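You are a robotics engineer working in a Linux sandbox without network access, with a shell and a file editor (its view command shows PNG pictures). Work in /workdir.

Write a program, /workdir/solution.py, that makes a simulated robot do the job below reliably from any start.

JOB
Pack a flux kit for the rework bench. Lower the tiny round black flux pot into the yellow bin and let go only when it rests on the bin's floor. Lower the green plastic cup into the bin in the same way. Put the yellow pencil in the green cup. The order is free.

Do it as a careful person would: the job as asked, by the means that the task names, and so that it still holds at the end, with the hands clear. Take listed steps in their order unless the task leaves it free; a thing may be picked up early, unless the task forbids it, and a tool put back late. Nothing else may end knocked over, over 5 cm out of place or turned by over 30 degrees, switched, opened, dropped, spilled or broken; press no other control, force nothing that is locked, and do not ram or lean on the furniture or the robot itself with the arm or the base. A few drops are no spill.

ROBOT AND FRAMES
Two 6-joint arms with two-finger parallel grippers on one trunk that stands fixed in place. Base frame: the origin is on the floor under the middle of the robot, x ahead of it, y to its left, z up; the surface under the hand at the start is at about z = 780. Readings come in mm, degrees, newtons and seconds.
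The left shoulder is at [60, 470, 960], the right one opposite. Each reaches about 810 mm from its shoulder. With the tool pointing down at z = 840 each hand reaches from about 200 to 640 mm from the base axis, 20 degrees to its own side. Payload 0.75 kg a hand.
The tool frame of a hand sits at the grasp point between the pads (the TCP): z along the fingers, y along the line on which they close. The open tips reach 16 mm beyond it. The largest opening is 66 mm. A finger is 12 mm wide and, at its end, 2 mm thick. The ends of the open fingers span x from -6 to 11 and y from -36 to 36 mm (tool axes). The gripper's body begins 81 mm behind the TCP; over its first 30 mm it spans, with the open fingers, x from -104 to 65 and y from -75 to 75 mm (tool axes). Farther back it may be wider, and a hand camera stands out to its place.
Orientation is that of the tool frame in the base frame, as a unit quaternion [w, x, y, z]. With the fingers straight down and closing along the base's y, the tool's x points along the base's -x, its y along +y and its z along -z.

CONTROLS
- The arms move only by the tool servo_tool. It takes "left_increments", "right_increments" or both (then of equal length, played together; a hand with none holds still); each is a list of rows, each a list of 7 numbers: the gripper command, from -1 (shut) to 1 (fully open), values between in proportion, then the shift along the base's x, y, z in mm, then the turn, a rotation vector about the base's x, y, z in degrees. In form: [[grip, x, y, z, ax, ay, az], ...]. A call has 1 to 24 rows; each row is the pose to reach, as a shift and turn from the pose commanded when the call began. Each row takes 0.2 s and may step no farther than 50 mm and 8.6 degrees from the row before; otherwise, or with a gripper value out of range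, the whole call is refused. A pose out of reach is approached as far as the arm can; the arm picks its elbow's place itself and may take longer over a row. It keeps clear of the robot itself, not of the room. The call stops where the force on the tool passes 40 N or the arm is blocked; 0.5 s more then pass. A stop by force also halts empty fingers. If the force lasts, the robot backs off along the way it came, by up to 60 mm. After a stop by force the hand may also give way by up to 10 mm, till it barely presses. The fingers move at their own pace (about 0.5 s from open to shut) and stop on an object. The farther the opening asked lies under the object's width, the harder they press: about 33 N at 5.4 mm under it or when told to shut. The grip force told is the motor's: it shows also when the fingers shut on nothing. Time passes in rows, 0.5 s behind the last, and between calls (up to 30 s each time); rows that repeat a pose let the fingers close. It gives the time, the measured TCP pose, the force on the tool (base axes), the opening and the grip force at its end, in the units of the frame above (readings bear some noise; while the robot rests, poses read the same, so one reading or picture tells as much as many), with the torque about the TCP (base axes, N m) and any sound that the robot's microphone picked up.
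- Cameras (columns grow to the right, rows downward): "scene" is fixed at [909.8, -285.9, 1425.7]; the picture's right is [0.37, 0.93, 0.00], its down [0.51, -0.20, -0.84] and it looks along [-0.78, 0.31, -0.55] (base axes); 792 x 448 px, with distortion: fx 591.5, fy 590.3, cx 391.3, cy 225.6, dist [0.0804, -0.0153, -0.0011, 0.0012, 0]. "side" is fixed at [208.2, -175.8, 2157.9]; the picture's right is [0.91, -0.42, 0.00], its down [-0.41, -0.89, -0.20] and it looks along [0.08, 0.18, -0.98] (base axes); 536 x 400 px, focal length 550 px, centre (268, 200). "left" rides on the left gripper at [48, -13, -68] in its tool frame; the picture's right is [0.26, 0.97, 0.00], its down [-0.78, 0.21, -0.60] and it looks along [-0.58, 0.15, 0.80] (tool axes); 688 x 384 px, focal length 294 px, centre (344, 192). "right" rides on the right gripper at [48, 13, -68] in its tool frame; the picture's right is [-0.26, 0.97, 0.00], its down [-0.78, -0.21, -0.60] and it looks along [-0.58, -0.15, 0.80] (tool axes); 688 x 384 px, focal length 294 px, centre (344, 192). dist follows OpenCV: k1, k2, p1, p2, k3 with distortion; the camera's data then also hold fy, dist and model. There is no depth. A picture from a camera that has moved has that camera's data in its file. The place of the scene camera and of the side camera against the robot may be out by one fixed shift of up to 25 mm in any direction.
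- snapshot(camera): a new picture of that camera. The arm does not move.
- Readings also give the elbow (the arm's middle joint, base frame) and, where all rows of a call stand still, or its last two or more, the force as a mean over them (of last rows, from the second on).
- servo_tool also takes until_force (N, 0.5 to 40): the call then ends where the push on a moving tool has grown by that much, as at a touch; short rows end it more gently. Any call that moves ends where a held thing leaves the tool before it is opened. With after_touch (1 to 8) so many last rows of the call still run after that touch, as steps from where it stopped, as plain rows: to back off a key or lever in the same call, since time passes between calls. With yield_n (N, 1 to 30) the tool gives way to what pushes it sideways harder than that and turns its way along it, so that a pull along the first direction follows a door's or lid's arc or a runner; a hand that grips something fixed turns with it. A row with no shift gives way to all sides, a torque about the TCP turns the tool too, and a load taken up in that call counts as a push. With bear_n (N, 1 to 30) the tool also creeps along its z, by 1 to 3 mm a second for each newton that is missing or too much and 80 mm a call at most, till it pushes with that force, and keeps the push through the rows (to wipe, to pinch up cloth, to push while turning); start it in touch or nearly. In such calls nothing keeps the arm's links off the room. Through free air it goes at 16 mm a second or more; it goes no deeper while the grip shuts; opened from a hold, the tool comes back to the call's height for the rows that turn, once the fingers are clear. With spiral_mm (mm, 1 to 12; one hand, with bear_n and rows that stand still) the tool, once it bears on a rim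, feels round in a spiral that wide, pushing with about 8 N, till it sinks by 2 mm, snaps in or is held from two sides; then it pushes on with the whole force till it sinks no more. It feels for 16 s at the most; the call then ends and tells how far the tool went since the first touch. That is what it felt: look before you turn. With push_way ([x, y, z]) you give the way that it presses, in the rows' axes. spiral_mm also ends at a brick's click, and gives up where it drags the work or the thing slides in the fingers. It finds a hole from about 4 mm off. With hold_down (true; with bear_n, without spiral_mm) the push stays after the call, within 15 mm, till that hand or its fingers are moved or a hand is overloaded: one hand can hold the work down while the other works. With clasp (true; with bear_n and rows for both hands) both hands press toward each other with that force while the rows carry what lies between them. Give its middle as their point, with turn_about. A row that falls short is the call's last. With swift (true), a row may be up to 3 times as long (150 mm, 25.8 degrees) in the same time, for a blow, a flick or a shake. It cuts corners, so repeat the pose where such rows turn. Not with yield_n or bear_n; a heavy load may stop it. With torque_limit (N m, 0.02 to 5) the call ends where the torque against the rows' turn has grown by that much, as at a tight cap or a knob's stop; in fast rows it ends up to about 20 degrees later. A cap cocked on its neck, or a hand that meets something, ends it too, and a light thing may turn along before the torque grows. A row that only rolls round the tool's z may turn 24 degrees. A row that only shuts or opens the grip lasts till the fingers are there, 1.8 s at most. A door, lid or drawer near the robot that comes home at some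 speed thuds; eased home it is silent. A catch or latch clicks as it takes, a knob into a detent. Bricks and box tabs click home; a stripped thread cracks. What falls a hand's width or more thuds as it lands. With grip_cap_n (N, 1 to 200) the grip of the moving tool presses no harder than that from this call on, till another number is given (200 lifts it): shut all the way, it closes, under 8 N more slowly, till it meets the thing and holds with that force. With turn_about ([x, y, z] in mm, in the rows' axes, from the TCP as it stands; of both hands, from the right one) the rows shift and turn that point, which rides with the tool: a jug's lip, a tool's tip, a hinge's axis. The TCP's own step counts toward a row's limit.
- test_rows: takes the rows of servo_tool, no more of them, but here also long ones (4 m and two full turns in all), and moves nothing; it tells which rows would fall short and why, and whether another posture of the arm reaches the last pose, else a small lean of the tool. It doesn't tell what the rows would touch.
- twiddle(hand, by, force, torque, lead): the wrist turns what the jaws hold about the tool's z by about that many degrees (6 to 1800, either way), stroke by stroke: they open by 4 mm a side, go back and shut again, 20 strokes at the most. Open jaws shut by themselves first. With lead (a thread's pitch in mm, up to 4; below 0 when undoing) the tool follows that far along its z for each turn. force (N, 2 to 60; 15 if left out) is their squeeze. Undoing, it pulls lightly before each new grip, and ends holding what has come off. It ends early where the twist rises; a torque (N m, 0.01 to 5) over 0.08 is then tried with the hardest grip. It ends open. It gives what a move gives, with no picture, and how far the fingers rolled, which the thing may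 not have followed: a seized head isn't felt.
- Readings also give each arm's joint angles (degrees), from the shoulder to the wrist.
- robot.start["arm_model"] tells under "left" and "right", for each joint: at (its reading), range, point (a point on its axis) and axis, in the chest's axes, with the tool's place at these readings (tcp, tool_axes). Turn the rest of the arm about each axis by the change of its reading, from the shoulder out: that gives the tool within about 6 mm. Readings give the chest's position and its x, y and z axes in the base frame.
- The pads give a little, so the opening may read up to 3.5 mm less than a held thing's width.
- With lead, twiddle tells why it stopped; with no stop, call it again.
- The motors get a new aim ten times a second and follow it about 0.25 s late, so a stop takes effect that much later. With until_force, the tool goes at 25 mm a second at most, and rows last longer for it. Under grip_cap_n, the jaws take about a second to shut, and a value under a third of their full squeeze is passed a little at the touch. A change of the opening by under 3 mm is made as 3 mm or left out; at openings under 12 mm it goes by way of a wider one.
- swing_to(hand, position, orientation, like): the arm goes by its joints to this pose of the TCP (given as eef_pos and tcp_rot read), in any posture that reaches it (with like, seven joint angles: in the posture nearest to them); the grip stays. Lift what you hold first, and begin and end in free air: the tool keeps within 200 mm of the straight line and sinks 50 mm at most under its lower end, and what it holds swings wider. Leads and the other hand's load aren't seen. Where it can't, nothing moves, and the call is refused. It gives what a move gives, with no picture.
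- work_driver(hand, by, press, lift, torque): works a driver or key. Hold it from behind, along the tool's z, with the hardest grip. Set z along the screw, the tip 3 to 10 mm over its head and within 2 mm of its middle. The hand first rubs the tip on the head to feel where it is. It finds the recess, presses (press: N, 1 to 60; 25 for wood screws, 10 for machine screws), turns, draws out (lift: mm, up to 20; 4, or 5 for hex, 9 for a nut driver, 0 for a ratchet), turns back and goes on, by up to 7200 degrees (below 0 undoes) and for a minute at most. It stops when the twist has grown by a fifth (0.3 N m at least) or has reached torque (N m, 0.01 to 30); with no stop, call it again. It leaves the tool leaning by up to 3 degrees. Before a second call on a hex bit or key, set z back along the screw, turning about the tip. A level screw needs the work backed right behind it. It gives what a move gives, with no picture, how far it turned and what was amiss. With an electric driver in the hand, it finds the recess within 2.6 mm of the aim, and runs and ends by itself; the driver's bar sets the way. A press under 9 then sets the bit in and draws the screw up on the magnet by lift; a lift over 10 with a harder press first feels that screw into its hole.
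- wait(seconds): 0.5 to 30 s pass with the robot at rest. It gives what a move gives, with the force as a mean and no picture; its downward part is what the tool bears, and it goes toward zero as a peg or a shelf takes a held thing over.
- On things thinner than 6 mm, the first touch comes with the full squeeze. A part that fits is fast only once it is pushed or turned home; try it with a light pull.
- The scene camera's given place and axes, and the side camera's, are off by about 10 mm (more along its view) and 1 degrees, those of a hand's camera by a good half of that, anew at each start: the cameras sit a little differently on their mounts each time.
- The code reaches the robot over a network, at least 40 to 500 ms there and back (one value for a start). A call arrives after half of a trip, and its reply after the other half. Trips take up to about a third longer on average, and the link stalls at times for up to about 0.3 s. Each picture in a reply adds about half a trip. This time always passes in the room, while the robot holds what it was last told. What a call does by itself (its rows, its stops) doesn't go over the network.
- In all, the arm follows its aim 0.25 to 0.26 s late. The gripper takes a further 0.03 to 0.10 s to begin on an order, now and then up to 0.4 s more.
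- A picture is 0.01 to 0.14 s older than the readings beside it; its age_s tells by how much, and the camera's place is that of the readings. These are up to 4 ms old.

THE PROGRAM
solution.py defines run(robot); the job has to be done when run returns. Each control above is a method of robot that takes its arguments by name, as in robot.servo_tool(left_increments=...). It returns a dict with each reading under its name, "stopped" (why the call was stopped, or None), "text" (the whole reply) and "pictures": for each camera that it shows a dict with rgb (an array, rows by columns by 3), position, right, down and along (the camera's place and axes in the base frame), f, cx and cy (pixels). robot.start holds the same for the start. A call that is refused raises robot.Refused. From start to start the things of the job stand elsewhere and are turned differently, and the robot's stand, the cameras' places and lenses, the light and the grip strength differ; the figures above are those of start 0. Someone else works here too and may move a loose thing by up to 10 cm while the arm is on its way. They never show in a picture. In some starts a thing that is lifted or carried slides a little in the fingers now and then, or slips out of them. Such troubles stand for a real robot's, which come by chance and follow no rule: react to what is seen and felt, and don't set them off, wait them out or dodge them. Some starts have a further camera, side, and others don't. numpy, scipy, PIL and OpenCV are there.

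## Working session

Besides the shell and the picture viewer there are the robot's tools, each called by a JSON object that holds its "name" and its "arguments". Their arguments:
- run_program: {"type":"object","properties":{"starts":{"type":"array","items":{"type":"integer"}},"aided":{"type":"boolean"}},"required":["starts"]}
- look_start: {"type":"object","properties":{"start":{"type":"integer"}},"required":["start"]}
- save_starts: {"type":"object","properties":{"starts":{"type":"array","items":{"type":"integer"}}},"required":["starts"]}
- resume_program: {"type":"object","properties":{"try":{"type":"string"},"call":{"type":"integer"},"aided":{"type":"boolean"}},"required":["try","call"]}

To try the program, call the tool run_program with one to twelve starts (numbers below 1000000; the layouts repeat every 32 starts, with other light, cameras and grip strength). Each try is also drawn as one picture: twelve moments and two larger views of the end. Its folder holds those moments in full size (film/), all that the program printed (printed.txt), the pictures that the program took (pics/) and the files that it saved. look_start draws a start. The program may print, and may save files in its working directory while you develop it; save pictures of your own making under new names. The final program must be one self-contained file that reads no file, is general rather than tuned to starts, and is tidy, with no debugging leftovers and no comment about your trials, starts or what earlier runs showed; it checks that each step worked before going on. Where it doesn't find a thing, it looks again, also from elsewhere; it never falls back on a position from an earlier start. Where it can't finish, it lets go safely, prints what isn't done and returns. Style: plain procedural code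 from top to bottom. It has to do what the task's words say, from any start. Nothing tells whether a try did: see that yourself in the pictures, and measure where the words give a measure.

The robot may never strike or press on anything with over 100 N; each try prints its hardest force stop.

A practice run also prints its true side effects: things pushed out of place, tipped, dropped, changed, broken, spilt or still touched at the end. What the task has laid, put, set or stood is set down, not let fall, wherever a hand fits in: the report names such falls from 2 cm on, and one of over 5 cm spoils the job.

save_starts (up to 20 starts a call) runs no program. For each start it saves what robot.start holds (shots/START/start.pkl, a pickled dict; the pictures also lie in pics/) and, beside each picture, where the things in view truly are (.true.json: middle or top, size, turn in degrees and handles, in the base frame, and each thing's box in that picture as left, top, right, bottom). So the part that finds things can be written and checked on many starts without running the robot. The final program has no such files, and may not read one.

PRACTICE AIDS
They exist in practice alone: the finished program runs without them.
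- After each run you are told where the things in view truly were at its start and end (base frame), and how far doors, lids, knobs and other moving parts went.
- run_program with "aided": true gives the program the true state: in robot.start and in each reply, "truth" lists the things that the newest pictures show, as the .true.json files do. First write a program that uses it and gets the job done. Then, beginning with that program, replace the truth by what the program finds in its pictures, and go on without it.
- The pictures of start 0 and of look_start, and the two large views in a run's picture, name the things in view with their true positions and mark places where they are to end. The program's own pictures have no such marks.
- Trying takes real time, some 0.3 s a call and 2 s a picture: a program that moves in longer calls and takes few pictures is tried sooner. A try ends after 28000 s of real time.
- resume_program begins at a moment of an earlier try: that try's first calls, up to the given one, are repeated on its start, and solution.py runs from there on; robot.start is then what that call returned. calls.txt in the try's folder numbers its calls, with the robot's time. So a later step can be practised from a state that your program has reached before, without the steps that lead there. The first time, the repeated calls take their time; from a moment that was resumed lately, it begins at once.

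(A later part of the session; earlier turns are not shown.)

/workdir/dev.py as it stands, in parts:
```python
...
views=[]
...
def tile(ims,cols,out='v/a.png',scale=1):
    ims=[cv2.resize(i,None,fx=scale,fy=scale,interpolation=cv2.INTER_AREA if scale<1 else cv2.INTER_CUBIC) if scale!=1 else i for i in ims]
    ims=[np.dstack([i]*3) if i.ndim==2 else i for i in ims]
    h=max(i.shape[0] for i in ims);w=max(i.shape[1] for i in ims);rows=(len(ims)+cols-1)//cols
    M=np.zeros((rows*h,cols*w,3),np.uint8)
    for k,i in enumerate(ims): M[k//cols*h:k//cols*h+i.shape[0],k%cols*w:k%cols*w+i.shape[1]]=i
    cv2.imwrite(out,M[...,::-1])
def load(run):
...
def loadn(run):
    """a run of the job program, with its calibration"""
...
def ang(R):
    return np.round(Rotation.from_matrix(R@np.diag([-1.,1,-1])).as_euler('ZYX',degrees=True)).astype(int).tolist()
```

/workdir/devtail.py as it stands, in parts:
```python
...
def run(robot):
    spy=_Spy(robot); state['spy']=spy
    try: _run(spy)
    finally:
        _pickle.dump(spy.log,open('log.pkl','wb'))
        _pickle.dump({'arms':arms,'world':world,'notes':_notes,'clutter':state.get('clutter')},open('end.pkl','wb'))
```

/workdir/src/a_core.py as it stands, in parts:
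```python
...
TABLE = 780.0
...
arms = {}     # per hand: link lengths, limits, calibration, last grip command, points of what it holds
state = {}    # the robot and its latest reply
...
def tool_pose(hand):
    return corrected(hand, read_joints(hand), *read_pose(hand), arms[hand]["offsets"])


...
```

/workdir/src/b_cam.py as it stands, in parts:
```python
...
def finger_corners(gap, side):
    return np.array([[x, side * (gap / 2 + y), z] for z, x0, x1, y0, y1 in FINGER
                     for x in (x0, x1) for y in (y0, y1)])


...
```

{"name": "run_program", "arguments": {"starts": [23,55,52,53,54,56,57,58,59,60,61,62], "aided": true}}

```text
start 23: the program ran to its end; ended at 568 s after 340 calls; force stops 0; side effects: none; picture: runs/026_start23/film.png
truly, at the start (base frame, mm): flux pot middle [564.0, -353.0, 789.0], turned -35.0 degrees; parts bin middle [422.0, -139.0, 843.0], turned -137.0 degrees; plastic cup middle [511.0, 145.0, 833.0], turned -143.0 degrees; pencil middle [354.0, 231.0, 784.0], turned 61.0 degrees; glue box middle [420.0, -418.0, 789.0], turned -90.0 degrees
truly, at the end (base frame, mm): flux pot middle [453.0, -115.0, 793.0], turned 33.0 degrees; parts bin middle [422.0, -139.0, 843.0], turned -137.0 degrees; plastic cup middle [449.0, -175.0, 837.0], turned -158.0 degrees; pencil middle [450.0, -176.0, 824.0], turned 96.0 degrees; glue box middle [420.0, -418.0, 789.0], turned -90.0 degrees
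truly, parts that move: top gift box lid turns from 0 (shut) to 150 (open) degrees: -0 at the start, -0 to -0 on the way, -0 at the end; middle gift box lid turns from 0 (shut) to 150 (open) degrees: -0 at the start, -0 to -0 on the way, -0 at the end; test jig power switch slides from 0 (shut) to 12 (open) mm: 0 at the start, 0 to 0 on the way, 0 at the end; test jig test button slides from 0 (shut) to 2 (open) mm: -0 at the start, -0 to -0 on the way, -0 at the end; test jig flash button slides from 0 (shut) to 2 (open) mm: -0 at the start, -0 to -0 on the way, -0 at the end; test jig erase button slides from 0 (shut) to 2 (open) mm: -0 at the start, -0 to -0 on the way, -0 at the end; test jig clamp turns from 0 (shut) to 100 (open) degrees: -0 at the start, -0 to -0 on the way, -0 at the end; first part of the stud strap turns from -40 (shut) to 40 (open) degrees: -0.3 at the start, -0.3 to -0.3 on the way, -0.3 at the end
The flux kit is packed.

start 55: the program ran to its end; ended at 472 s after 340 calls; force stops 0; side effects: none; picture: runs/026_start55/film.png
truly, at the start (base frame, mm): flux pot middle [564.0, -353.0, 789.0], turned -35.0 degrees; parts bin middle [422.0, -139.0, 843.0], turned -137.0 degrees; plastic cup middle [511.0, 145.0, 833.0], turned -143.0 degrees; pencil middle [354.0, 231.0, 784.0], turned 61.0 degrees
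truly, at the end (base frame, mm): flux pot middle [454.0, -114.0, 793.0], turned 33.0 degrees; parts bin middle [422.0, -139.0, 843.0], turned -137.0 degrees; plastic cup middle [441.0, -179.0, 837.0], turned -156.0 degrees; pencil middle [444.0, -177.0, 824.0], turned 149.0 degrees; glue box middle [420.0, -418.0, 789.0], turned -90.0 degrees
truly, parts that move: top gift box lid turns from 0 (shut) to 150 (open) degrees: -0 at the start, -0 to -0 on the way, -0 at the end; middle gift box lid turns from 0 (shut) to 150 (open) degrees: -0 at the start, -0 to -0 on the way, -0 at the end; test jig erase button slides from 0 (shut) to 2 (open) mm: -0 at the start, -0 to -0 on the way, -0 at the end; test jig power switch slides from 0 (shut) to 12 (open) mm: 0 at the start, 0 to 0 on the way, 0 at the end; test jig test button slides from 0 (shut) to 2 (open) mm: -0 at the start, -0 to -0 on the way, -0 at the end; test jig flash button slides from 0 (shut) to 2 (open) mm: -0 at the start, -0 to -0 on the way, -0 at the end; test jig clamp turns from 0 (shut) to 100 (open) degrees: -0 at the start, -0 to -0 on the way, -0 at the end; first part of the stud strap turns from -40 (shut) to 40 (open) degrees: -0.3 at the start, -0.3 to -0.3 on the way, -0.3 at the end
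The flux kit is packed.

start 52: the program ran to its end; ended at 458 s after 313 calls; force stops 0; side effects: none; picture: runs/026_start52/film.png
truly, at the start (base frame, mm): flux pot middle [488.0, -291.0, 789.0], turned 169.0 degrees; parts bin middle [419.0, -73.0, 843.0], turned 81.0 degrees; plastic cup middle [516.0, 209.0, 833.0], turned 109.0 degrees; pencil middle [523.0, 277.0, 784.0], turned -172.0 degrees; glue box middle [420.0, -368.0, 789.0], turned -90.0 degrees
truly, at the end (base frame, mm): flux pot middle [409.0, -116.0, 793.0], turned -22.0 degrees; parts bin middle [419.0, -73.0, 843.0], turned 81.0 degrees; plastic cup middle [470.0, -81.0, 837.0], turned 152.0 degrees; pencil middle [466.0, -73.0, 826.0], turned 58.0 degrees; glue box middle [420.0, -368.0, 789.0], turned -90.0 degrees
truly, parts that move: top gift box lid turns from 0 (shut) to 150 (open) degrees: -0 at the start, -0 to -0 on the way, -0 at the end; middle gift box lid turns from 0 (shut) to 150 (open) degrees: -0 at the start, -0 to -0 on the way, -0 at the end; test jig power switch slides from 0 (shut) to 12 (open) mm: 0 at the start, 0 to 0 on the way, 0 at the end; test jig test button slides from 0 (shut) to 2 (open) mm: -0 at the start, -0 to -0 on the way, -0 at the end; test jig flash button slides from 0 (shut) to 2 (open) mm: -0 at the start, -0 to -0 on the way, -0 at the end; test jig erase button slides from 0 (shut) to 2 (open) mm: -0 at the start, -0 to -0 on the way, -0 at the end; test jig clamp turns from 0 (shut) to 100 (open) degrees: -0 at the start, -0 to -0 on the way, -0 at the end; first part of the stud strap turns from -40 (shut) to 40 (open) degrees: -0.3 at the start, -0.3 to -0.3 on the way, -0.3 at the end
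The flux kit is packed.

start 53: the program ran to its end; ended at 648 s after 401 calls; force stops 0; side effects: pencil on the floor; picture: runs/026_start53/film.png
truly, at the start (base frame, mm): flux pot middle [415.0, -415.0, 789.0], turned 120.0 degrees; parts bin middle [391.0, -99.0, 843.0], turned 173.0 degrees; plastic cup middle [454.0, 156.0, 833.0], turned -33.0 degrees; pencil middle [349.0, 266.0, 784.0], turned 143.0 degrees; build list middle [560.0, -57.0, 780.0], its own corners [[518.0, 55.0, 780.0], [489.0, -153.0, 780.0], [603.0, -169.0, 780.0], [632.0, 39.0, 780.0]], 100% lying open; glue box middle [320.0, -468.0, 789.0], turned -90.0 degrees
truly, at the end (base frame, mm): flux pot middle [432.0, -110.0, 793.0], turned 2.0 degrees; parts bin middle [391.0, -99.0, 843.0], turned 173.0 degrees; plastic cup middle [381.0, -94.0, 837.0], turned -9.0 degrees; pencil middle [168.0, 237.0, 3.0], turned 70.0 degrees; glue box middle [320.0, -468.0, 789.0], turned -90.0 degrees; test jig power switch middle [545.0, 341.0, 827.0], slid to 0.0 (shut 0.0, open 12.0); circuit board middle [535.0, -505.0, 790.0], turned -55.0 degrees; circuit board middle [540.0, -450.0, 790.0], turned -90.0 degrees; open watch head middle [535.0, -505.0, 789.0], turned -90.0 degrees; open watch head middle [540.0, -450.0, 789.0], turned -90.0 degrees; case back middle [530.0, -570.0, 785.0], turned -90.0 degrees; test jig flash button middle [584.0, 379.0, 821.0], slid to -0.0 (shut 0.0, open 2.0); charger middle [565.0, 565.0, 797.0], turned -90.0 degrees; smudged case back middle [530.0, -618.0, 785.0], turned -90.0 degrees
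truly, parts that move: test jig power switch slides from 0 (shut) to 12 (open) mm: 0 at the start, 0 to 0 on the way, 0 at the end; test jig flash button slides from 0 (shut) to 2 (open) mm: -0 at the start, -0 to -0 on the way, -0 at the end; top gift box lid turns from 0 (shut) to 150 (open) degrees: -0 at the start, -0 to -0 on the way, -0 at the end; middle gift box lid turns from 0 (shut) to 150 (open) degrees: -0 at the start, -0 to -0 on the way, -0 at the end; bottom gift box lid turns from 0 (shut) to 150 (open) degrees: -0 at the start, -0 to -0 on the way, -0 at the end; first part of the holed strap turns from -40 (shut) to 40 (open) degrees: 0.3 at the start, 0.3 to 0.3 on the way, 0.3 at the end; first part of the stud strap turns from -40 (shut) to 40 (open) degrees: -0.3 at the start, -0.3 to -0.3 on the way, -0.3 at the end; test jig test button slides from 0 (shut) to 2 (open) mm: -0 at the start, -0 to -0 on the way, -0 at the end
Not done: the pencil is not seen in the cup

start 54: the program ran to its end; ended at 430 s after 287 calls; force stops 0; side effects: none; picture: runs/026_start54/film.png
truly, at the start (base frame, mm): flux pot middle [414.0, -447.0, 789.0], turned -119.0 degrees; parts bin middle [374.0, -168.0, 843.0], turned 53.0 degrees; plastic cup middle [454.0, 109.0, 833.0], turned 63.0 degrees; pencil middle [343.0, 294.0, 784.0], turned -166.0 degrees; glue box middle [370.0, -468.0, 789.0], turned -90.0 degrees
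truly, at the end (base frame, mm): flux pot middle [410.0, -149.0, 793.0], turned -1.0 degrees; parts bin middle [374.0, -168.0, 843.0], turned 53.0 degrees; plastic cup middle [415.0, -214.0, 837.0], turned -37.0 degrees; pencil middle [416.0, -216.0, 824.0], turned 59.0 degrees; glue box middle [370.0, -468.0, 789.0], turned -90.0 degrees
truly, parts that move: top gift box lid turns from 0 (shut) to 150 (open) degrees: -0 at the start, -0 to -0 on the way, -0 at the end; middle gift box lid turns from 0 (shut) to 150 (open) degrees: -0 at the start, -0 to -0 on the way, -0 at the end; bottom gift box lid turns from 0 (shut) to 150 (open) degrees: -0 at the start, -0 to -0 on the way, -0 at the end; test jig power switch slides from 0 (shut) to 12 (open) mm: 0 at the start, 0 to 0 on the way, 0 at the end; test jig flash button slides from 0 (shut) to 2 (open) mm: -0 at the start, -0 to -0 on the way, -0 at the end; test jig test button slides from 0 (shut) to 2 (open) mm: -0 at the start, -0 to -0 on the way, -0 at the end; test jig erase button slides from 0 (shut) to 2 (open) mm: -0 at the start, -0 to -0 on the way, -0 at the end; test jig clamp turns from 0 (shut) to 100 (open) degrees: -0 at the start, -0 to -0 on the way, -0 at the end
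The flux kit is packed.

start 56: the program ran to its end; ended at 492 s after 319 calls; force stops 0; side effects: none; picture: runs/026_start56/film.png
truly, at the start (base frame, mm): flux pot middle [358.0, -281.0, 789.0], turned -88.0 degrees; parts bin middle [372.0, -99.0, 843.0], turned -34.0 degrees; plastic cup middle [426.0, 156.0, 833.0], turned 96.0 degrees; pencil middle [358.0, 318.0, 784.0], turned 62.0 degrees
truly, at the end (base frame, mm): flux pot middle [396.0, -137.0, 793.0], turned 108.0 degrees; parts bin middle [372.0, -99.0, 843.0], turned -34.0 degrees; plastic cup middle [358.0, -109.0, 837.0], turned 93.0 degrees; pencil middle [358.0, -96.0, 830.0], turned 96.0 degrees; glue box middle [370.0, -418.0, 789.0], turned -90.0 degrees
truly, parts that move: test jig power switch slides from 0 (shut) to 12 (open) mm: 0 at the start, 0 to 0 on the way, 0 at the end; top gift box lid turns from 0 (shut) to 150 (open) degrees: -0 at the start, -0 to -0 on the way, -0 at the end; middle gift box lid turns from 0 (shut) to 150 (open) degrees: -0 at the start, -0 to -0 on the way, -0 at the end; bottom gift box lid turns from 0 (shut) to 150 (open) degrees: -0 at the start, -0 to -0 on the way, -0 at the end; test jig test button slides from 0 (shut) to 2 (open) mm: -0 at the start, -0 to -0 on the way, -0 at the end; test jig erase button slides from 0 (shut) to 2 (open) mm: -0 at the start, -0 to -0 on the way, -0 at the end; test jig flash button slides from 0 (shut) to 2 (open) mm: -0 at the start, -0 to -0 on the way, -0 at the end; test jig clamp turns from 0 (shut) to 100 (open) degrees: -0 at the start, -0 to -0 on the way, -0 at the end
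The flux kit is packed.

start 57: the program ran to its end; ended at 366 s after 267 calls; force stops 0; side effects: none; picture: runs/026_start57/film.png
truly, at the start (base frame, mm): flux pot middle [416.0, -256.0, 789.0], turned 123.0 degrees; parts bin middle [388.0, -18.0, 843.0], turned -100.0 degrees; plastic cup middle [326.0, 195.0, 833.0], turned -112.0 degrees; pencil middle [515.0, 249.0, 784.0], turned 52.0 degrees; test jig power switch middle [595.0, 391.0, 827.0], slid to 0.0 (shut 0.0, open 12.0)
truly, at the end (base frame, mm): flux pot middle [399.0, 25.0, 793.0], turned 74.0 degrees; parts bin middle [388.0, -18.0, 843.0], turned -100.0 degrees; plastic cup middle [333.0, -19.0, 837.0], turned -96.0 degrees; pencil middle [332.0, -20.0, 824.0], turned 74.0 degrees; glue box middle [370.0, -418.0, 789.0], turned -90.0 degrees
truly, parts that move: test jig power switch slides from 0 (shut) to 12 (open) mm: 0 at the start, 0 to 0 on the way, 0 at the end; top gift box lid turns from 0 (shut) to 150 (open) degrees: -0 at the start, -0 to -0 on the way, -0 at the end; middle gift box lid turns from 0 (shut) to 150 (open) degrees: -0 at the start, -0 to -0 on the way, -0 at the end; bottom gift box lid turns from 0 (shut) to 150 (open) degrees: -0 at the start, -0 to -0 on the way, -0 at the end; test jig test button slides from 0 (shut) to 2 (open) mm: -0 at the start, -0 to -0 on the way, -0 at the end; test jig erase button slides from 0 (shut) to 2 (open) mm: -0 at the start, -0 to -0 on the way, -0 at the end; test jig flash button slides from 0 (shut) to 2 (open) mm: -0 at the start, -0 to -0 on the way, -0 at the end; test jig clamp turns from 0 (shut) to 100 (open) degrees: -0 at the start, -0 to -0 on the way, -0 at the end
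The flux kit is packed.

start 58: the program ran to its end; ended at 687 s after 379 calls; force stops 0; side effects: none; picture: runs/026_start58/film.png
truly, at the start (base frame, mm): flux pot middle [372.0, -380.0, 789.0], turned -169.0 degrees; parts bin middle [400.0, -64.0, 843.0], turned 176.0 degrees; plastic cup middle [262.0, 64.0, 833.0], turned 101.0 degrees; pencil middle [444.0, 247.0, 784.0], turned 136.0 degrees
truly, at the end (base frame, mm): flux pot middle [444.0, -74.0, 793.0], turned 61.0 degrees; parts bin middle [400.0, -64.0, 843.0], turned 176.0 degrees; plastic cup middle [395.0, -34.0, 837.0], turned 108.0 degrees; glue box middle [320.0, -418.0, 789.0], turned -90.0 degrees; test jig power switch middle [545.0, 391.0, 827.0], slid to 0.0 (shut 0.0, open 12.0); circuit board middle [535.0, -455.0, 790.0], turned -55.0 degrees; open watch head middle [535.0, -455.0, 789.0], turned -90.0 degrees; case back middle [530.0, -520.0, 785.0], turned -90.0 degrees; circuit board middle [540.0, -400.0, 790.0], turned -90.0 degrees; open watch head middle [540.0, -400.0, 789.0], turned -90.0 degrees; smudged case back middle [530.0, -568.0, 785.0], turned -90.0 degrees; test jig flash button middle [584.0, 429.0, 821.0], slid to -0.0 (shut 0.0, open 2.0); test jig test button middle [584.0, 385.0, 821.0], slid to -0.0 (shut 0.0, open 2.0)
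truly, parts that move: test jig power switch slides from 0 (shut) to 12 (open) mm: 0 at the start, 0 to 0 on the way, 0 at the end; test jig flash button slides from 0 (shut) to 2 (open) mm: -0 at the start, -0 to -0 on the way, -0 at the end; test jig test button slides from 0 (shut) to 2 (open) mm: -0 at the start, -0 to -0 on the way, -0 at the end; top gift box lid turns from 0 (shut) to 150 (open) degrees: -0 at the start, -0 to -0 on the way, -0 at the end; middle gift box lid turns from 0 (shut) to 150 (open) degrees: -0 at the start, -0 to -0 on the way, -0 at the end; bottom gift box lid turns from 0 (shut) to 150 (open) degrees: -0 at the start, -0 to -0 on the way, -0 at the end; first part of the holed strap turns from -40 (shut) to 40 (open) degrees: 0.3 at the start, 0.3 to 0.3 on the way, 0.3 at the end; test jig erase button slides from 0 (shut) to 2 (open) mm: -0 at the start, -0 to -0 on the way, -0 at the end
The flux kit is packed.

start 59: the program ran to its end; ended at 499 s after 273 calls; force stops 0; side effects: none; picture: runs/026_start59/film.png
truly, at the start (base frame, mm): flux pot middle [486.0, -260.0, 789.0], turned 75.0 degrees; parts bin middle [422.0, -67.0, 843.0], turned 179.0 degrees; plastic cup middle [352.0, 152.0, 833.0], turned 37.0 degrees; pencil middle [491.0, 322.0, 784.0], turned 95.0 degrees; glue box middle [370.0, -418.0, 789.0], turned -90.0 degrees
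truly, at the end (base frame, mm): flux pot middle [467.0, -73.0, 793.0], turned -23.0 degrees; parts bin middle [422.0, -67.0, 843.0], turned 179.0 degrees; plastic cup middle [418.0, -22.0, 837.0], turned 100.0 degrees; pencil middle [417.0, -21.0, 824.0], turned -84.0 degrees; glue box middle [370.0, -418.0, 789.0], turned -90.0 degrees; test jig power switch middle [595.0, 391.0, 827.0], slid to 0.0 (shut 0.0, open 12.0)
truly, parts that move: test jig power switch slides from 0 (shut) to 12 (open) mm: 0 at the start, 0 to 0 on the way, 0 at the end; top gift box lid turns from 0 (shut) to 150 (open) degrees: -0 at the start, -0 to -0 on the way, -0 at the end; middle gift box lid turns from 0 (shut) to 150 (open) degrees: -0 at the start, -0 to -0 on the way, -0 at the end; bottom gift box lid turns from 0 (shut) to 150 (open) degrees: -0 at the start, -0 to -0 on the way, -0 at the end; test jig test button slides from 0 (shut) to 2 (open) mm: -0 at the start, -0 to -0 on the way, -0 at the end; test jig erase button slides from 0 (shut) to 2 (open) mm: -0 at the start, -0 to -0 on the way, -0 at the end; test jig flash button slides from 0 (shut) to 2 (open) mm: -0 at the start, -0 to -0 on the way, -0 at the end; test jig clamp turns from 0 (shut) to 100 (open) degrees: -0 at the start, -0 to -0 on the way, -0 at the end
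The flux kit is packed.

start 60: the program ran to its end; ended at 627 s after 423 calls; force stops 0; side effects: none; picture: runs/026_start60/film.png
truly, at the start (base frame, mm): flux pot middle [356.0, -249.0, 789.0], turned 10.0 degrees; parts bin middle [345.0, -80.0, 843.0], turned 128.0 degrees; plastic cup middle [288.0, 203.0, 833.0], turned -131.0 degrees; pencil middle [376.0, 296.0, 784.0], turned -19.0 degrees; glue box middle [320.0, -368.0, 789.0], turned -90.0 degrees; build list middle [560.0, 43.0, 780.0], its own corners [[518.0, 155.0, 780.0], [489.0, -53.0, 780.0], [603.0, -69.0, 780.0], [632.0, 139.0, 780.0]], 100% lying open
truly, at the end (base frame, mm): flux pot middle [366.0, -117.0, 793.0], turned 174.0 degrees; parts bin middle [346.0, -79.0, 843.0], turned 129.0 degrees; plastic cup middle [309.0, -106.0, 837.0], turned -78.0 degrees; pencil middle [309.0, -111.0, 826.0], turned -73.0 degrees; glue box middle [320.0, -368.0, 789.0], turned -90.0 degrees; test jig power switch middle [545.0, 441.0, 827.0], slid to 0.0 (shut 0.0, open 12.0); circuit board middle [535.0, -405.0, 790.0], turned -55.0 degrees; open watch head middle [535.0, -405.0, 789.0], turned -90.0 degrees; test jig flash button middle [584.0, 479.0, 821.0], slid to -0.0 (shut 0.0, open 2.0); test jig test button middle [584.0, 435.0, 821.0], slid to -0.0 (shut 0.0, open 2.0); circuit board middle [540.0, -350.0, 790.0], turned -90.0 degrees; test jig erase button middle [584.0, 391.0, 821.0], slid to -0.0 (shut 0.0, open 2.0); open watch head middle [540.0, -350.0, 789.0], turned -90.0 degrees
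truly, parts that move: test jig power switch slides from 0 (shut) to 12 (open) mm: 0 at the start, 0 to 0 on the way, 0 at the end; test jig flash button slides from 0 (shut) to 2 (open) mm: -0 at the start, -0 to -0 on the way, -0 at the end; test jig test button slides from 0 (shut) to 2 (open) mm: -0 at the start, -0 to -0 on the way, -0 at the end; test jig erase button slides from 0 (shut) to 2 (open) mm: -0 at the start, -0 to -0 on the way, -0 at the end; top gift box lid turns from 0 (shut) to 150 (open) degrees: -0 at the start, -0 to -0 on the way, -0 at the end; bottom gift box lid turns from 0 (shut) to 150 (open) degrees: -0 at the start, -0 to -0 on the way, -0 at the end; test jig clamp turns from 0 (shut) to 100 (open) degrees: -0 at the start, -0 to -0 on the way, -0 at the end; first part of the stud strap turns from -40 (shut) to 40 (open) degrees: -0.3 at the start, -0.3 to -0.3 on the way, -0.3 at the end
The flux kit is packed.

start 61: the program ran to its end; ended at 403 s after 266 calls; force stops 0; side effects: none; picture: runs/026_start61/film.png
truly, at the start (base frame, mm): flux pot middle [393.0, -283.0, 789.0], turned 153.0 degrees; parts bin middle [413.0, -95.0, 843.0], turned -84.0 degrees; plastic cup middle [367.0, 99.0, 833.0], turned 141.0 degrees; pencil middle [498.0, 191.0, 784.0], turned 54.0 degrees; glue box middle [370.0, -418.0, 789.0], turned -90.0 degrees
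truly, at the end (base frame, mm): flux pot middle [422.0, -137.0, 793.0], turned -72.0 degrees; parts bin middle [413.0, -95.0, 843.0], turned -84.0 degrees; plastic cup middle [453.0, -78.0, 837.0], turned 88.0 degrees; pencil middle [460.0, -93.0, 831.0], turned -66.0 degrees; glue box middle [370.0, -418.0, 789.0], turned -90.0 degrees; test jig power switch middle [595.0, 391.0, 827.0], slid to 0.0 (shut 0.0, open 12.0)
truly, parts that move: test jig power switch slides from 0 (shut) to 12 (open) mm: 0 at the start, 0 to 0 on the way, 0 at the end; top gift box lid turns from 0 (shut) to 150 (open) degrees: -0 at the start, -0 to -0 on the way, -0 at the end; middle gift box lid turns from 0 (shut) to 150 (open) degrees: -0 at the start, -0 to -0 on the way, -0 at the end; bottom gift box lid turns from 0 (shut) to 150 (open) degrees: -0 at the start, -0 to -0 on the way, -0 at the end; test jig test button slides from 0 (shut) to 2 (open) mm: -0 at the start, -0 to -0 on the way, -0 at the end; test jig erase button slides from 0 (shut) to 2 (open) mm: -0 at the start, -0 to -0 on the way, -0 at the end; test jig flash button slides from 0 (shut) to 2 (open) mm: -0 at the start, -0 to -0 on the way, -0 at the end; test jig clamp turns from 0 (shut) to 100 (open) degrees: -0 at the start, -0 to -0 on the way, -0 at the end
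The flux kit is packed.

start 62: the program ran to its end; ended at 385 s after 269 calls; force stops 0; side effects: none; picture: runs/026_start62/film.png
truly, at the start (base frame, mm): flux pot middle [513.0, -250.0, 789.0], turned 63.0 degrees; parts bin middle [429.0, -84.0, 843.0], turned 171.0 degrees; plastic cup middle [358.0, 239.0, 833.0], turned -116.0 degrees; pencil middle [455.0, 261.0, 784.0], turned -116.0 degrees; test jig power switch middle [595.0, 391.0, 827.0], slid to 0.0 (shut 0.0, open 12.0); test jig erase button middle [634.0, 341.0, 821.0], slid to -0.0 (shut 0.0, open 2.0); test jig test button middle [634.0, 385.0, 821.0], slid to -0.0 (shut 0.0, open 2.0); test jig flash button middle [634.0, 429.0, 821.0], slid to -0.0 (shut 0.0, open 2.0)
truly, at the end (base frame, mm): flux pot middle [467.0, -93.0, 793.0], turned -31.0 degrees; parts bin middle [429.0, -84.0, 843.0], turned 171.0 degrees; plastic cup middle [421.0, -115.0, 837.0], turned -70.0 degrees; pencil middle [423.0, -116.0, 824.0], turned 109.0 degrees; glue box middle [370.0, -418.0, 789.0], turned -90.0 degrees
truly, parts that move: test jig power switch slides from 0 (shut) to 12 (open) mm: 0 at the start, 0 to 0 on the way, 0 at the end; test jig erase button slides from 0 (shut) to 2 (open) mm: -0 at the start, -0 to -0 on the way, -0 at the end; test jig test button slides from 0 (shut) to 2 (open) mm: -0 at the start, -0 to -0 on the way, -0 at the end; test jig flash button slides from 0 (shut) to 2 (open) mm: -0 at the start, -0 to -0 on the way, -0 at the end; top gift box lid turns from 0 (shut) to 150 (open) degrees: -0 at the start, -0 to -0 on the way, -0 at the end; middle gift box lid turns from 0 (shut) to 150 (open) degrees: -0 at the start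, -0 to -0 on the way, -0 at the end; bottom gift box lid turns from 0 (shut) to 150 (open) degrees: -0 at the start, -0 to -0 on the way, -0 at the end; test jig clamp turns from 0 (shut) to 100 (open) degrees: -0 at the start, -0 to -0 on the way, -0 at the end
The flux kit is packed.
```

```bash
cd /workdir && python ev.py '026_*'
```

```text
026_start23
026_start52
  84 pack_pot/take/set_gap: pot [488, -291, 789]->[484, -291, 789] yaw 169->170 tilt 0->0
  147 pack_pencil/move_pencil/take/lower: pencil [523, 277, 784]->[520, 276, 784] yaw -172->-172 tilt 0->0
  148 pack_pencil/move_pencil/take/lower: pencil [520, 276, 784]->[441, 232, 784] yaw -172->-170 tilt 0->0
  199 pack_pencil/take/rise: pencil in hand [-11.   2.  34.]->[ 1.  1. 41.] tilt 0->28 gap 6.3
  258 pack_cup/take/set_gap: cup in hand [30. 27. 37.]->[28. 30. 35.] tilt 2->8 gap 5.2
026_start53
  120 FAIL pack ['pencil', 'fn'] 
  136 pack_pencil/move_pencil/take/approach/lower: pencil [349, 266, 784]->[339, 219, 784] yaw 143->140 tilt 0->0
  137 pack_pencil/move_pencil/take/approach/look: pencil [339, 219, 784]->[330, 177, 784] yaw 140->137 tilt 0->0
  139 FAIL fit_edges ['pencil', 'view30'] 
  176 FAIL set_down ['left', 'fn'] 
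  176 FAIL travel ['left'] 
  176 pack_pencil/move_pencil/set_down/travel STOP stopped in row 8 (left hand): the held thing left the tool; the commanded pose is now the measured one
  176 ['heard: thud, thud, thud']
  176 pack_pencil/move_pencil/set_down/travel: pencil [330, 179, 939]->[174, 237, 10] yaw 138->71 tilt 2->124
  177 pack_pencil/move_pencil/give_up/let_go/set_gap: pencil [174, 237, 10]->[168, 237, 3] yaw 71->70 tilt 124->120
  182 FAIL search ['pencil'] 
  182 FAIL locate ['pencil'] 
  182 FAIL look_for ['pencil'] 
  185 FAIL look_for ['pencil'] 
  190 FAIL look_for ['pencil'] 
  272 pack_cup/take/set_gap: cup in hand [ 24. -32.  44.]->[ 20. -37.  42.] tilt 0->7 gap 3.1
  325 FAIL pack ['pencil', 'fn'] 
  328 FAIL search ['pencil'] 
  328 FAIL locate ['pencil'] 
  328 FAIL look_for ['pencil'] 
  333 FAIL look_for ['pencil'] 
  338 FAIL look_for ['pencil'] 
026_start54
  71 pack_pot/take/approach/lower: pot [414, -447, 789]->[422, -446, 789] yaw -119->-119 tilt 0->0
  72 pack_pot/take/approach/lower: pot [422, -446, 789]->[487, -439, 789] yaw -119->-114 tilt 0->0
  75 FAIL fit_edges ['pot', 'view20'] 
026_start55
026_start56
  159 pack_pencil/take/rise STOP stopped in row 5 (left hand): the held thing left the tool; the commanded pose is now the measured one
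  159 pack_pencil/take/rise: pencil [359, 318, 784]->[368, 307, 784] yaw 63->65 tilt 0->60
  283 pack_cup/set_down/lower h=18 err [ 1.  -0.2  5. ]
026_start57
  146 pack_pencil/take/lower: pencil [515, 249, 784]->[493, 227, 784] yaw 52->53 tilt 0->0
  148 pack_pencil/take/set_gap: pencil [493, 227, 784]->[498, 224, 784] yaw 53->51 tilt 0->0
  185 pack_pencil/put_in_cup/let_go/set_gap: pencil [339, 208, 865]->[324, 196, 820] yaw -136->40 tilt 67->98
  236 pack_cup/set_down/lower h=18 err [-0.7  1.7 -4.9]
026_start58
  85 pack_pot/take/set_gap: pot [372, -380, 789]->[369, -382, 789] yaw -169->-169 tilt 0->0
  158 pack_pencil/take/set_gap: pencil in hand [-11.   3.  31.]->[-22.   5.  39.] tilt 0->6 gap 0.0
026_start59
  0 calib 374
  84 pack_pot/take/set_gap: pot [486, -260, 789]->[483, -260, 789] yaw 75->75 tilt 0->1
026_start60
  118 pack_pot/set_down/let_go/set_gap: pot [366, -116, 797]->[366, -117, 793] yaw 175->174 tilt 2->0
  152 pack_pencil/move_pencil/take/lower h=6 err [-2.6  2.7 -1.8]
  186 pack_pencil/move_pencil/set_down/let_go/rise: pencil [464, 341, 784]->[459, 343, 784] yaw 59->59 tilt 0->0
  225 pack_pencil/take/rise STOP stopped in row 9 (left hand): the held thing left the tool; the commanded pose is now the measured one
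  225 ['heard: thud']
  225 pack_pencil/take/rise: pencil [460, 343, 784]->[479, 239, 784] yaw 60->52 tilt 0->60
  231 FAIL look_for ['pencil'] 
  269 pack_pencil/take/rise STOP stopped in row 7 (left hand): the held thing left the tool; the commanded pose is now the measured one
  269 pack_pencil/take/rise: pencil [480, 238, 784]->[458, 212, 784] yaw 51->46 tilt 56->120
  336 pack_pencil/put_in_cup/let_go/set_gap: pencil [286, 201, 848]->[281, 189, 827] yaw -136->-117 tilt 106->109
026_start61
  0 calib 361
  183 pack_pencil/put_in_cup/let_go/set_gap: pencil [371, 99, 846]->[383, 96, 827] yaw 18->-17 tilt 72->73
  210 pack_cup/take/lower h=0 err [-1.  -1.7 -5.1]
026_start62
  0 calib 383
```

View /workdir/runs/026_start58/film.png

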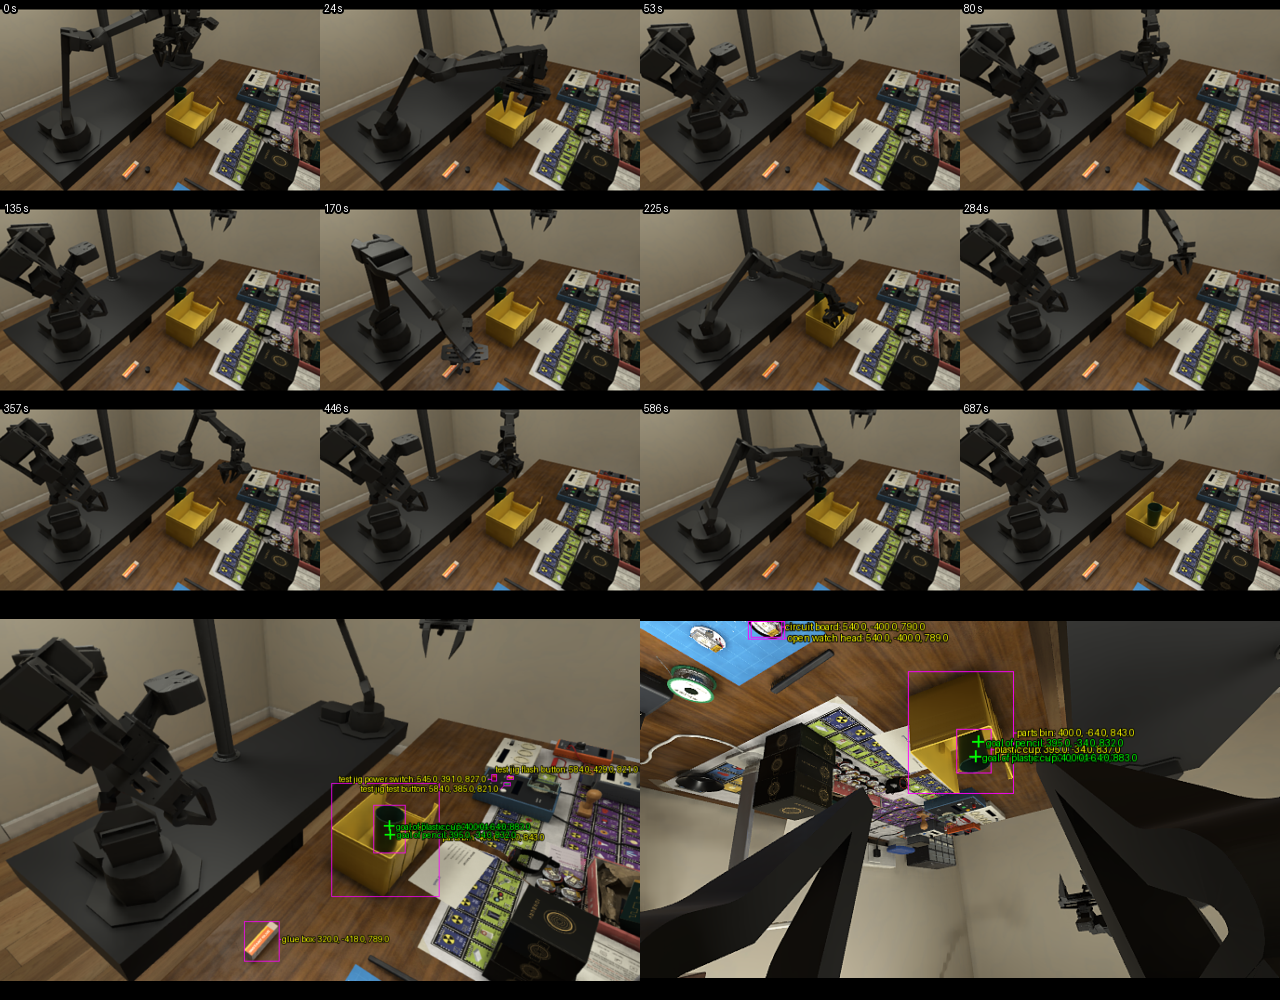

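```bash
cd /workdir && cat > t73.py <<'EOF'
from dev import *
L,E=loadn('026_start58')
for v in views[-4:]: print(v['call'],{k:np.round(v['truth'][k]['centre']) for k in ('pencil','plastic cup','flux pot') if k in v['truth']})
last=views[-2]['rgb']
L,E=loadn('026_start53')
for n in E['notes']:
    if 120<=n['c0']<=182 and n['f'] in('plan_pencil_pick','plan_pencil_move','travel','glide','take','set_gap'):
        r=n['r']
        if n['f']=='plan_pencil_pick': print(n['c0'],n['f'],n['a'][0],round(r[0],1),ang(r[1]),r[2].round())
        elif n['f']=='plan_pencil_move': print(n['c0'],n['f'],n['a'][0],round(r[0],1),[(round(p[0],1),ang(p[1]),p[2].round()) for p in r[1:]])
        elif n['c0']>160: print(n['c0'],n['f'],n['a'][0],r,ang(n['pose'][0]),n['pose'][1].round(),n['gap'])
print(L[176][1],L[176][2]['text'][:600])
tile([last]+[v['rgb'] for v in views if 160<v['call']<192],2,scale=0.9)
EOF
python t73.py
```

```text
349 {'pencil': array([394., -35., 840.]), 'plastic cup': array([394., -36., 853.]), 'flux pot': array([444., -74., 793.])}
372 {'pencil': array([396., -33., 824.]), 'plastic cup': array([395., -34., 837.]), 'flux pot': array([444., -74., 793.])}
375 {'pencil': array([396., -33., 824.]), 'plastic cup': array([395., -34., 837.]), 'flux pot': array([444., -74., 793.])}
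378 {'pencil': array([396., -33., 824.]), 'plastic cup': array([395., -34., 837.]), 'flux pot': array([444., -74., 793.])}
127 plan_pencil_pick right -inf [143, -50, 0] [385. 242. 797.]
127 plan_pencil_pick left -inf [143, -50, 0] [385. 242. 797.]
127 plan_pencil_move right -inf [(np.float64(-inf), [159, -43, -22], array([377., 242., 797.])), (np.float64(22.4), [115, -43, -22], array([ 445., -312.,  797.]))]
127 plan_pencil_move left 25.2 [(np.float64(26.4), [-37, 0, 0], array([347., 270., 796.])), (np.float64(25.2), [-120, 0, 0], array([389., 308., 796.]))]
147 plan_pencil_pick right -inf [138, -50, 0] [364. 150. 797.]
147 plan_pencil_pick left -inf [138, -50, 0] [364. 150. 797.]
147 plan_pencil_move right -inf [(np.float64(-inf), [153, -43, -22], array([356., 151., 797.])), (np.float64(21.4), [35, -43, -22], array([335.,  94., 797.]))]
147 plan_pencil_move left 25.2 [(np.float64(26.9), [-42, 0, 0], array([338., 174., 796.])), (np.float64(25.2), [-160, 0, 0], array([363., 179., 796.]))]
161 glide left True [-42, 0, 0] [339. 174. 825.] 34.0
164 glide left True [-42, 0, 0] [339. 173. 815.] 34.0
165 glide left True [-42, 0, 0] [339. 174. 806.] 34.0
166 glide left True [-43, 0, 0] [338. 174. 802.] 34.0
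167 set_gap left None [-43, 0, 0] [339. 176. 800.] 14.0
174 set_gap left None [-42, 0, 0] [337. 176. 796.] 6.2
175 glide left True [-43, 2, 0] [337. 176. 951.] 6.2
176 travel left False [-74, 1, -1] [344. 176. 963.] 0.0
176 glide left False [-74, 1, -1] [344. 176. 963.] 0.0
177 set_gap left None [-74, 1, -1] [344. 176. 963.] 15.0
178 set_gap left None [-74, 1, -1] [344. 177. 963.] 65.5
179 travel left True [-165, 13, 0] [433. 165. 973.] 65.5
179 glide left True [-165, 13, 0] [433. 165. 973.] 65.5
182 travel left True [-165, 15, -1] [320. 197. 965.] 65.5
182 glide left True [-165, 15, -1] [320. 197. 965.] 65.5
{'left_increments': [[-1.0, 1.14, 0.102, 2.919, -0.101, -0.017, -5.136], [-1.0, 2.119, 0.187, 5.423, -0.193, -0.025, -9.539], [-1.0, 3.094, 0.274, 6.642, -0.288, -0.027, -13.942], [-1.0, 4.068, 0.361, 6.578, -0.387, -0.023, -18.346], [-1.0, 5.04, 0.449, 6.513, -0.49, -0.012, -22.751], [-1.0, 6.013, 0.536, 6.447, -0.595, 0.004, -27.155], [-1.0, 7.146, 0.638, 6.371, -0.723, 0.032, -32.293], [-1.0, 8.118, 0.725, 6.305, -0.835, 0.063, -36.697], [-1.0, 9.089, 0.812, 6.238, -0.949, 0.101, -41.102], [-1.0, 10.059, 0.899, 6.172, -1.066, 0.146, -45.506], [-1.0, 11.029, 0.985, 6.106, -1.185, 0.198, -49.91], [-1.0, 11.999, 1.072, 6.039, -1.306, 0.257, -54.314], [-1.0, 12.969, 1.158, 5.973, -1.429, 0.324, -58.718], [-1.0, 14.1, 1.258, 5.896, -1.574, 0.412, -63.856], [-1.0, 15.069, 1.344, 5.83, -1.699, 0.496, -68.26], [-1.0, 16.038, 1.43, 5.764, -1.826, 0.587, -72.664], [-1.0, 17.007, 1.515, 5.699, -1.952, 0.688, -77.067], [-1.0, 17.976, 1.601, 5.633, -2.079, 0.796, -81.471], [-1.0, 18.945, 1.686, 5.569, -2.207, 0.914, -85.874], [-1.0, 20.076, 1.785, 5.494, -2.354, 1.062, -91.011]]} time: 269.0
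left_eef_pos: [341.6, 177.0, 962.7]
left_tcp_rot: [-0.016, 0.605, 0.796, 0.0]
left_contact_force: [1.3, -0.2, 0.2]
left_ft_torque: [-0.09, -0.02, -0.01]
left_finger_gap: 0.0
left_grasp_force: 0.0
left_joint angles: [46.0, 12.5, 0.0, 92.5, 0.2, 76.9, -28.6]
left_elbow: [146.0, 381.0, 1240.1]
right_eef_pos: [271.8, -467.2, 1141.3]
right_tcp_rot: [0.222, -0.622, 0.726, 0.191]
right_contact_force: [3.0, 0.7, 0.4]
right_ft_torque: [-0.09, -0.1, -0.18]
right_finger_gap: 66.0
right_grasp_force: 0.0
right_joint angles: [-28.9, -25.0, 0.0, 105.5, 33.8, 109.2, -101.5]
right_elbow: [-4.1, -43
```

View /workdir/v/a.png

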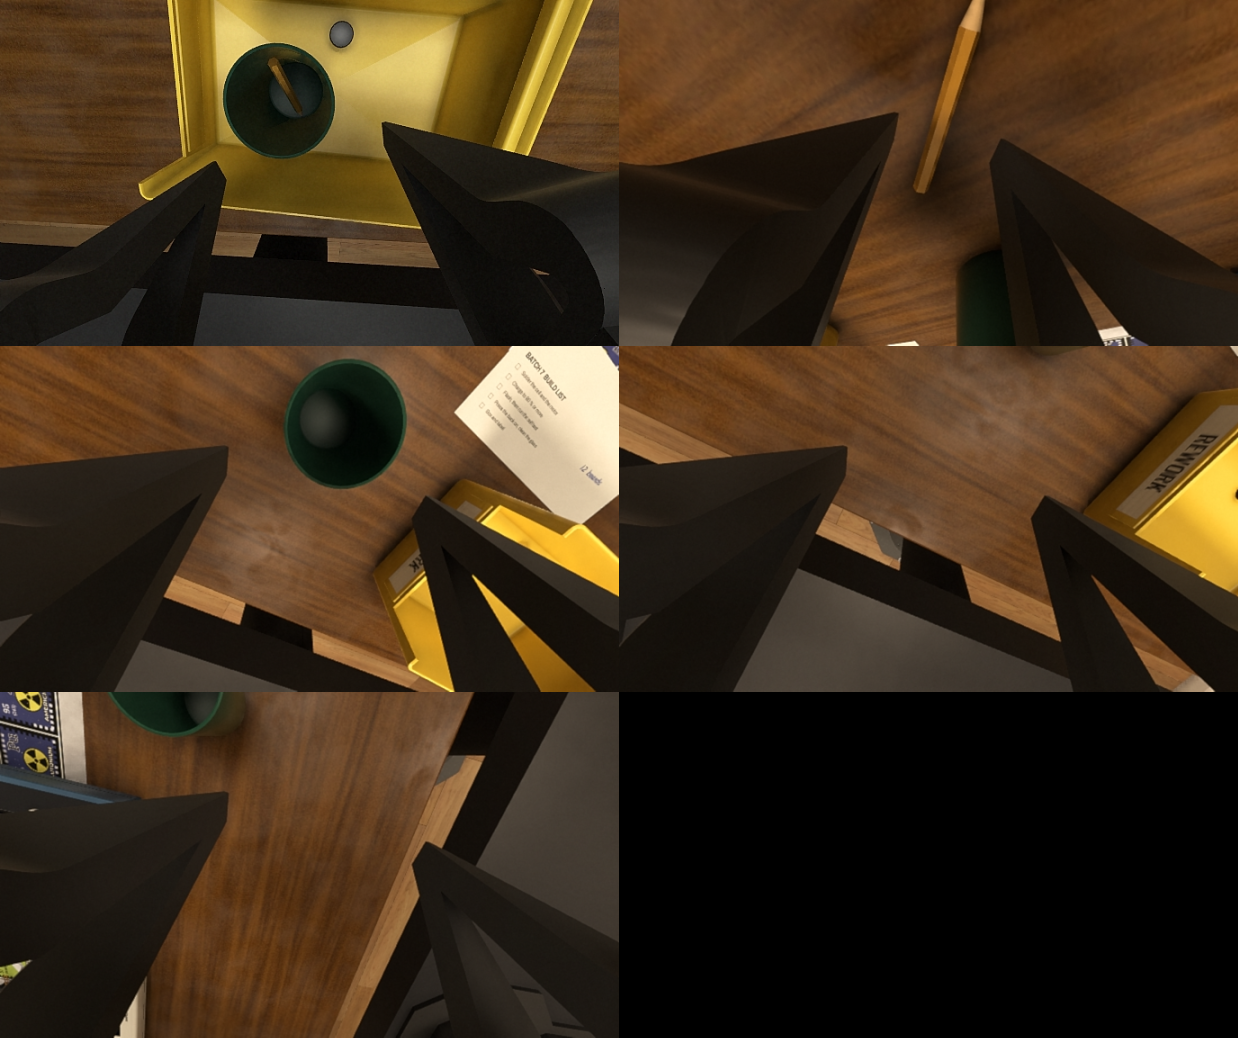

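```bash
cd /workdir && cat > t74.py <<'EOF'
from dev import *
from multiprocessing import Pool
def job(run):
    try: L=pickle.load(open(run+'/log.pkl','rb'));E=pickle.load(open(run+'/end.pkl','rb'))
    except Exception: return []
    arms.update(E['arms']);N=E['notes'];out=[]
    for n in N:
        if n['f']!='take': continue
        hand,name=n['a'][:2]
        g=[m for m in N if m['f']=='set_gap' and n['c0']<=m['c0']<n.get('c1',0) and m['a'][1]==0]
        if not g: continue
        k=g[0]['c1']-1;d=L[k][2];state['reply']=d;R,p=tool_pose(hand)
        full={'pot':'flux pot','pencil':'pencil','cup':'plastic cup'}[name]
        def tr(d):
            T=d.get('truth') or [];T=T['things'] if isinstance(T,dict) else T
            return next((t for t in T if t['name']==full),None)
        t=tr(d);lost=None
        for j in range(k+1,len(L)):
            nm,kw,e=L[j]
            if isinstance(e,str) or nm!='servo_tool' or hand+'_increments' not in kw: continue
            if kw[hand+'_increments'][0][0]>-1: break
            if e[hand+'_finger_gap']<0.5:
                state['reply']=e;t2=tr(e) or tr(L[j+1][2]);lost=(j-k,round(e['time']-d['time'],1),int(tool_pose(hand)[1][2]-p[2]),t2 and np.array(t2['centre']).astype(int).tolist());break
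        out.append(dict(run=run.split('/')[-1],name=name,k=k,gap=d[hand+'_finger_gap'],force=d[hand+'_grasp_force'],pitch=ang(R)[1],lost=lost,c=t and np.array(t['centre']).astype(int).tolist(),
                        tip=round((p+finger_corners(6,1)@R.T)[:,2].min()-TABLE,1)))
    return out
with Pool(2) as p: R=sum(p.map(job,sorted(glob.glob('/workdir/runs/01[1-9]_*')+glob.glob('/workdir/runs/02*_*')),1),[])
pickle.dump(R,open('slips.pkl','wb'))
for name in('pot','cup','pencil'):
    S=[r for r in R if r['name']==name and r['gap']>0.6];print(name,len(S),'lost',sum(r['lost'] is not None for r in S),'missed',sum(r['name']==name and r['gap']<=0.6 for r in R))
for r in R:
    if r['lost'] and r['gap']>0.6: print(*r.values())
S=[r for r in R if r['name']=='pencil' and r['gap']>0.6 and not r['lost']]
for k in('gap','force','tip'): print(k,np.percentile([r[k] for r in S],[0,10,50,90,100]))
EOF
python t74.py
```

```text
pot 90 lost 0 missed 2
cup 95 lost 0 missed 0
pencil 136 lost 14 missed 2
012_start17 pencil 147 6.1 26.0 1 (1, 2.1, 60, [270, 332, 784]) [263, 311, 784] 0.6
012_start35 pencil 151 5.9 23.5 -50 (2, 5.7, 201, [282, 295, 784]) [301, 351, 784] 0.1
012_start35 pencil 190 6.2 24.6 1 (1, 2.4, 163, [289, 305, 907]) [281, 296, 784] -0.6
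012_start38 pencil 203 6.2 25.9 -50 (1, 2.2, 80, [345, 284, 784]) [338, 313, 784] 2.8
019_start64 pencil 423 6.3 28.3 0 (1, 2.4, 99, [298, 239, 784]) [280, 297, 784] -0.4
020_start40 pencil 188 6.2 25.7 1 (2, 3.7, 173, [474, 218, 910]) [479, 225, 784] 0.4
020_start47 pencil 159 6.2 27.0 1 (10, 15.4, 57, [431, 118, 784]) [482, 119, 784] 1.8
020_start51 pencil 159 6.2 19.1 -50 (1, 2.3, 93, [388, 253, 784]) [397, 297, 784] 1.9
022_start100 pencil 359 6.4 12.7 -50 (1, 3.2, 159, [390, 427, 784]) [427, 341, 784] 1.5
023_start101 pencil 188 6.3 26.1 0 (6, 11.5, 123, [352, 262, 784]) [268, 265, 784] 1.1
026_start53 pencil 174 6.2 25.7 0 (2, 4.8, 166, [174, 237, 10]) [330, 178, 784] 0.4
026_start56 pencil 158 6.7 10.8 -50 (1, 2.1, 73, [368, 307, 784]) [359, 318, 784] 1.4
026_start60 pencil 224 6.5 21.9 -50 (1, 3.0, 155, [479, 239, 784]) [460, 343, 784] 1.2
026_start60 pencil 268 6.5 12.5 -50 (1, 2.6, 105, [458, 212, 784]) [480, 238, 784] 1.2
gap [5.7 6.  6.2 6.5 6.8]
force [ 9.2  14.2  24.8  32.69 33.5 ]
tip [-1.3   0.22  1.5   2.5   3.3 ]
```

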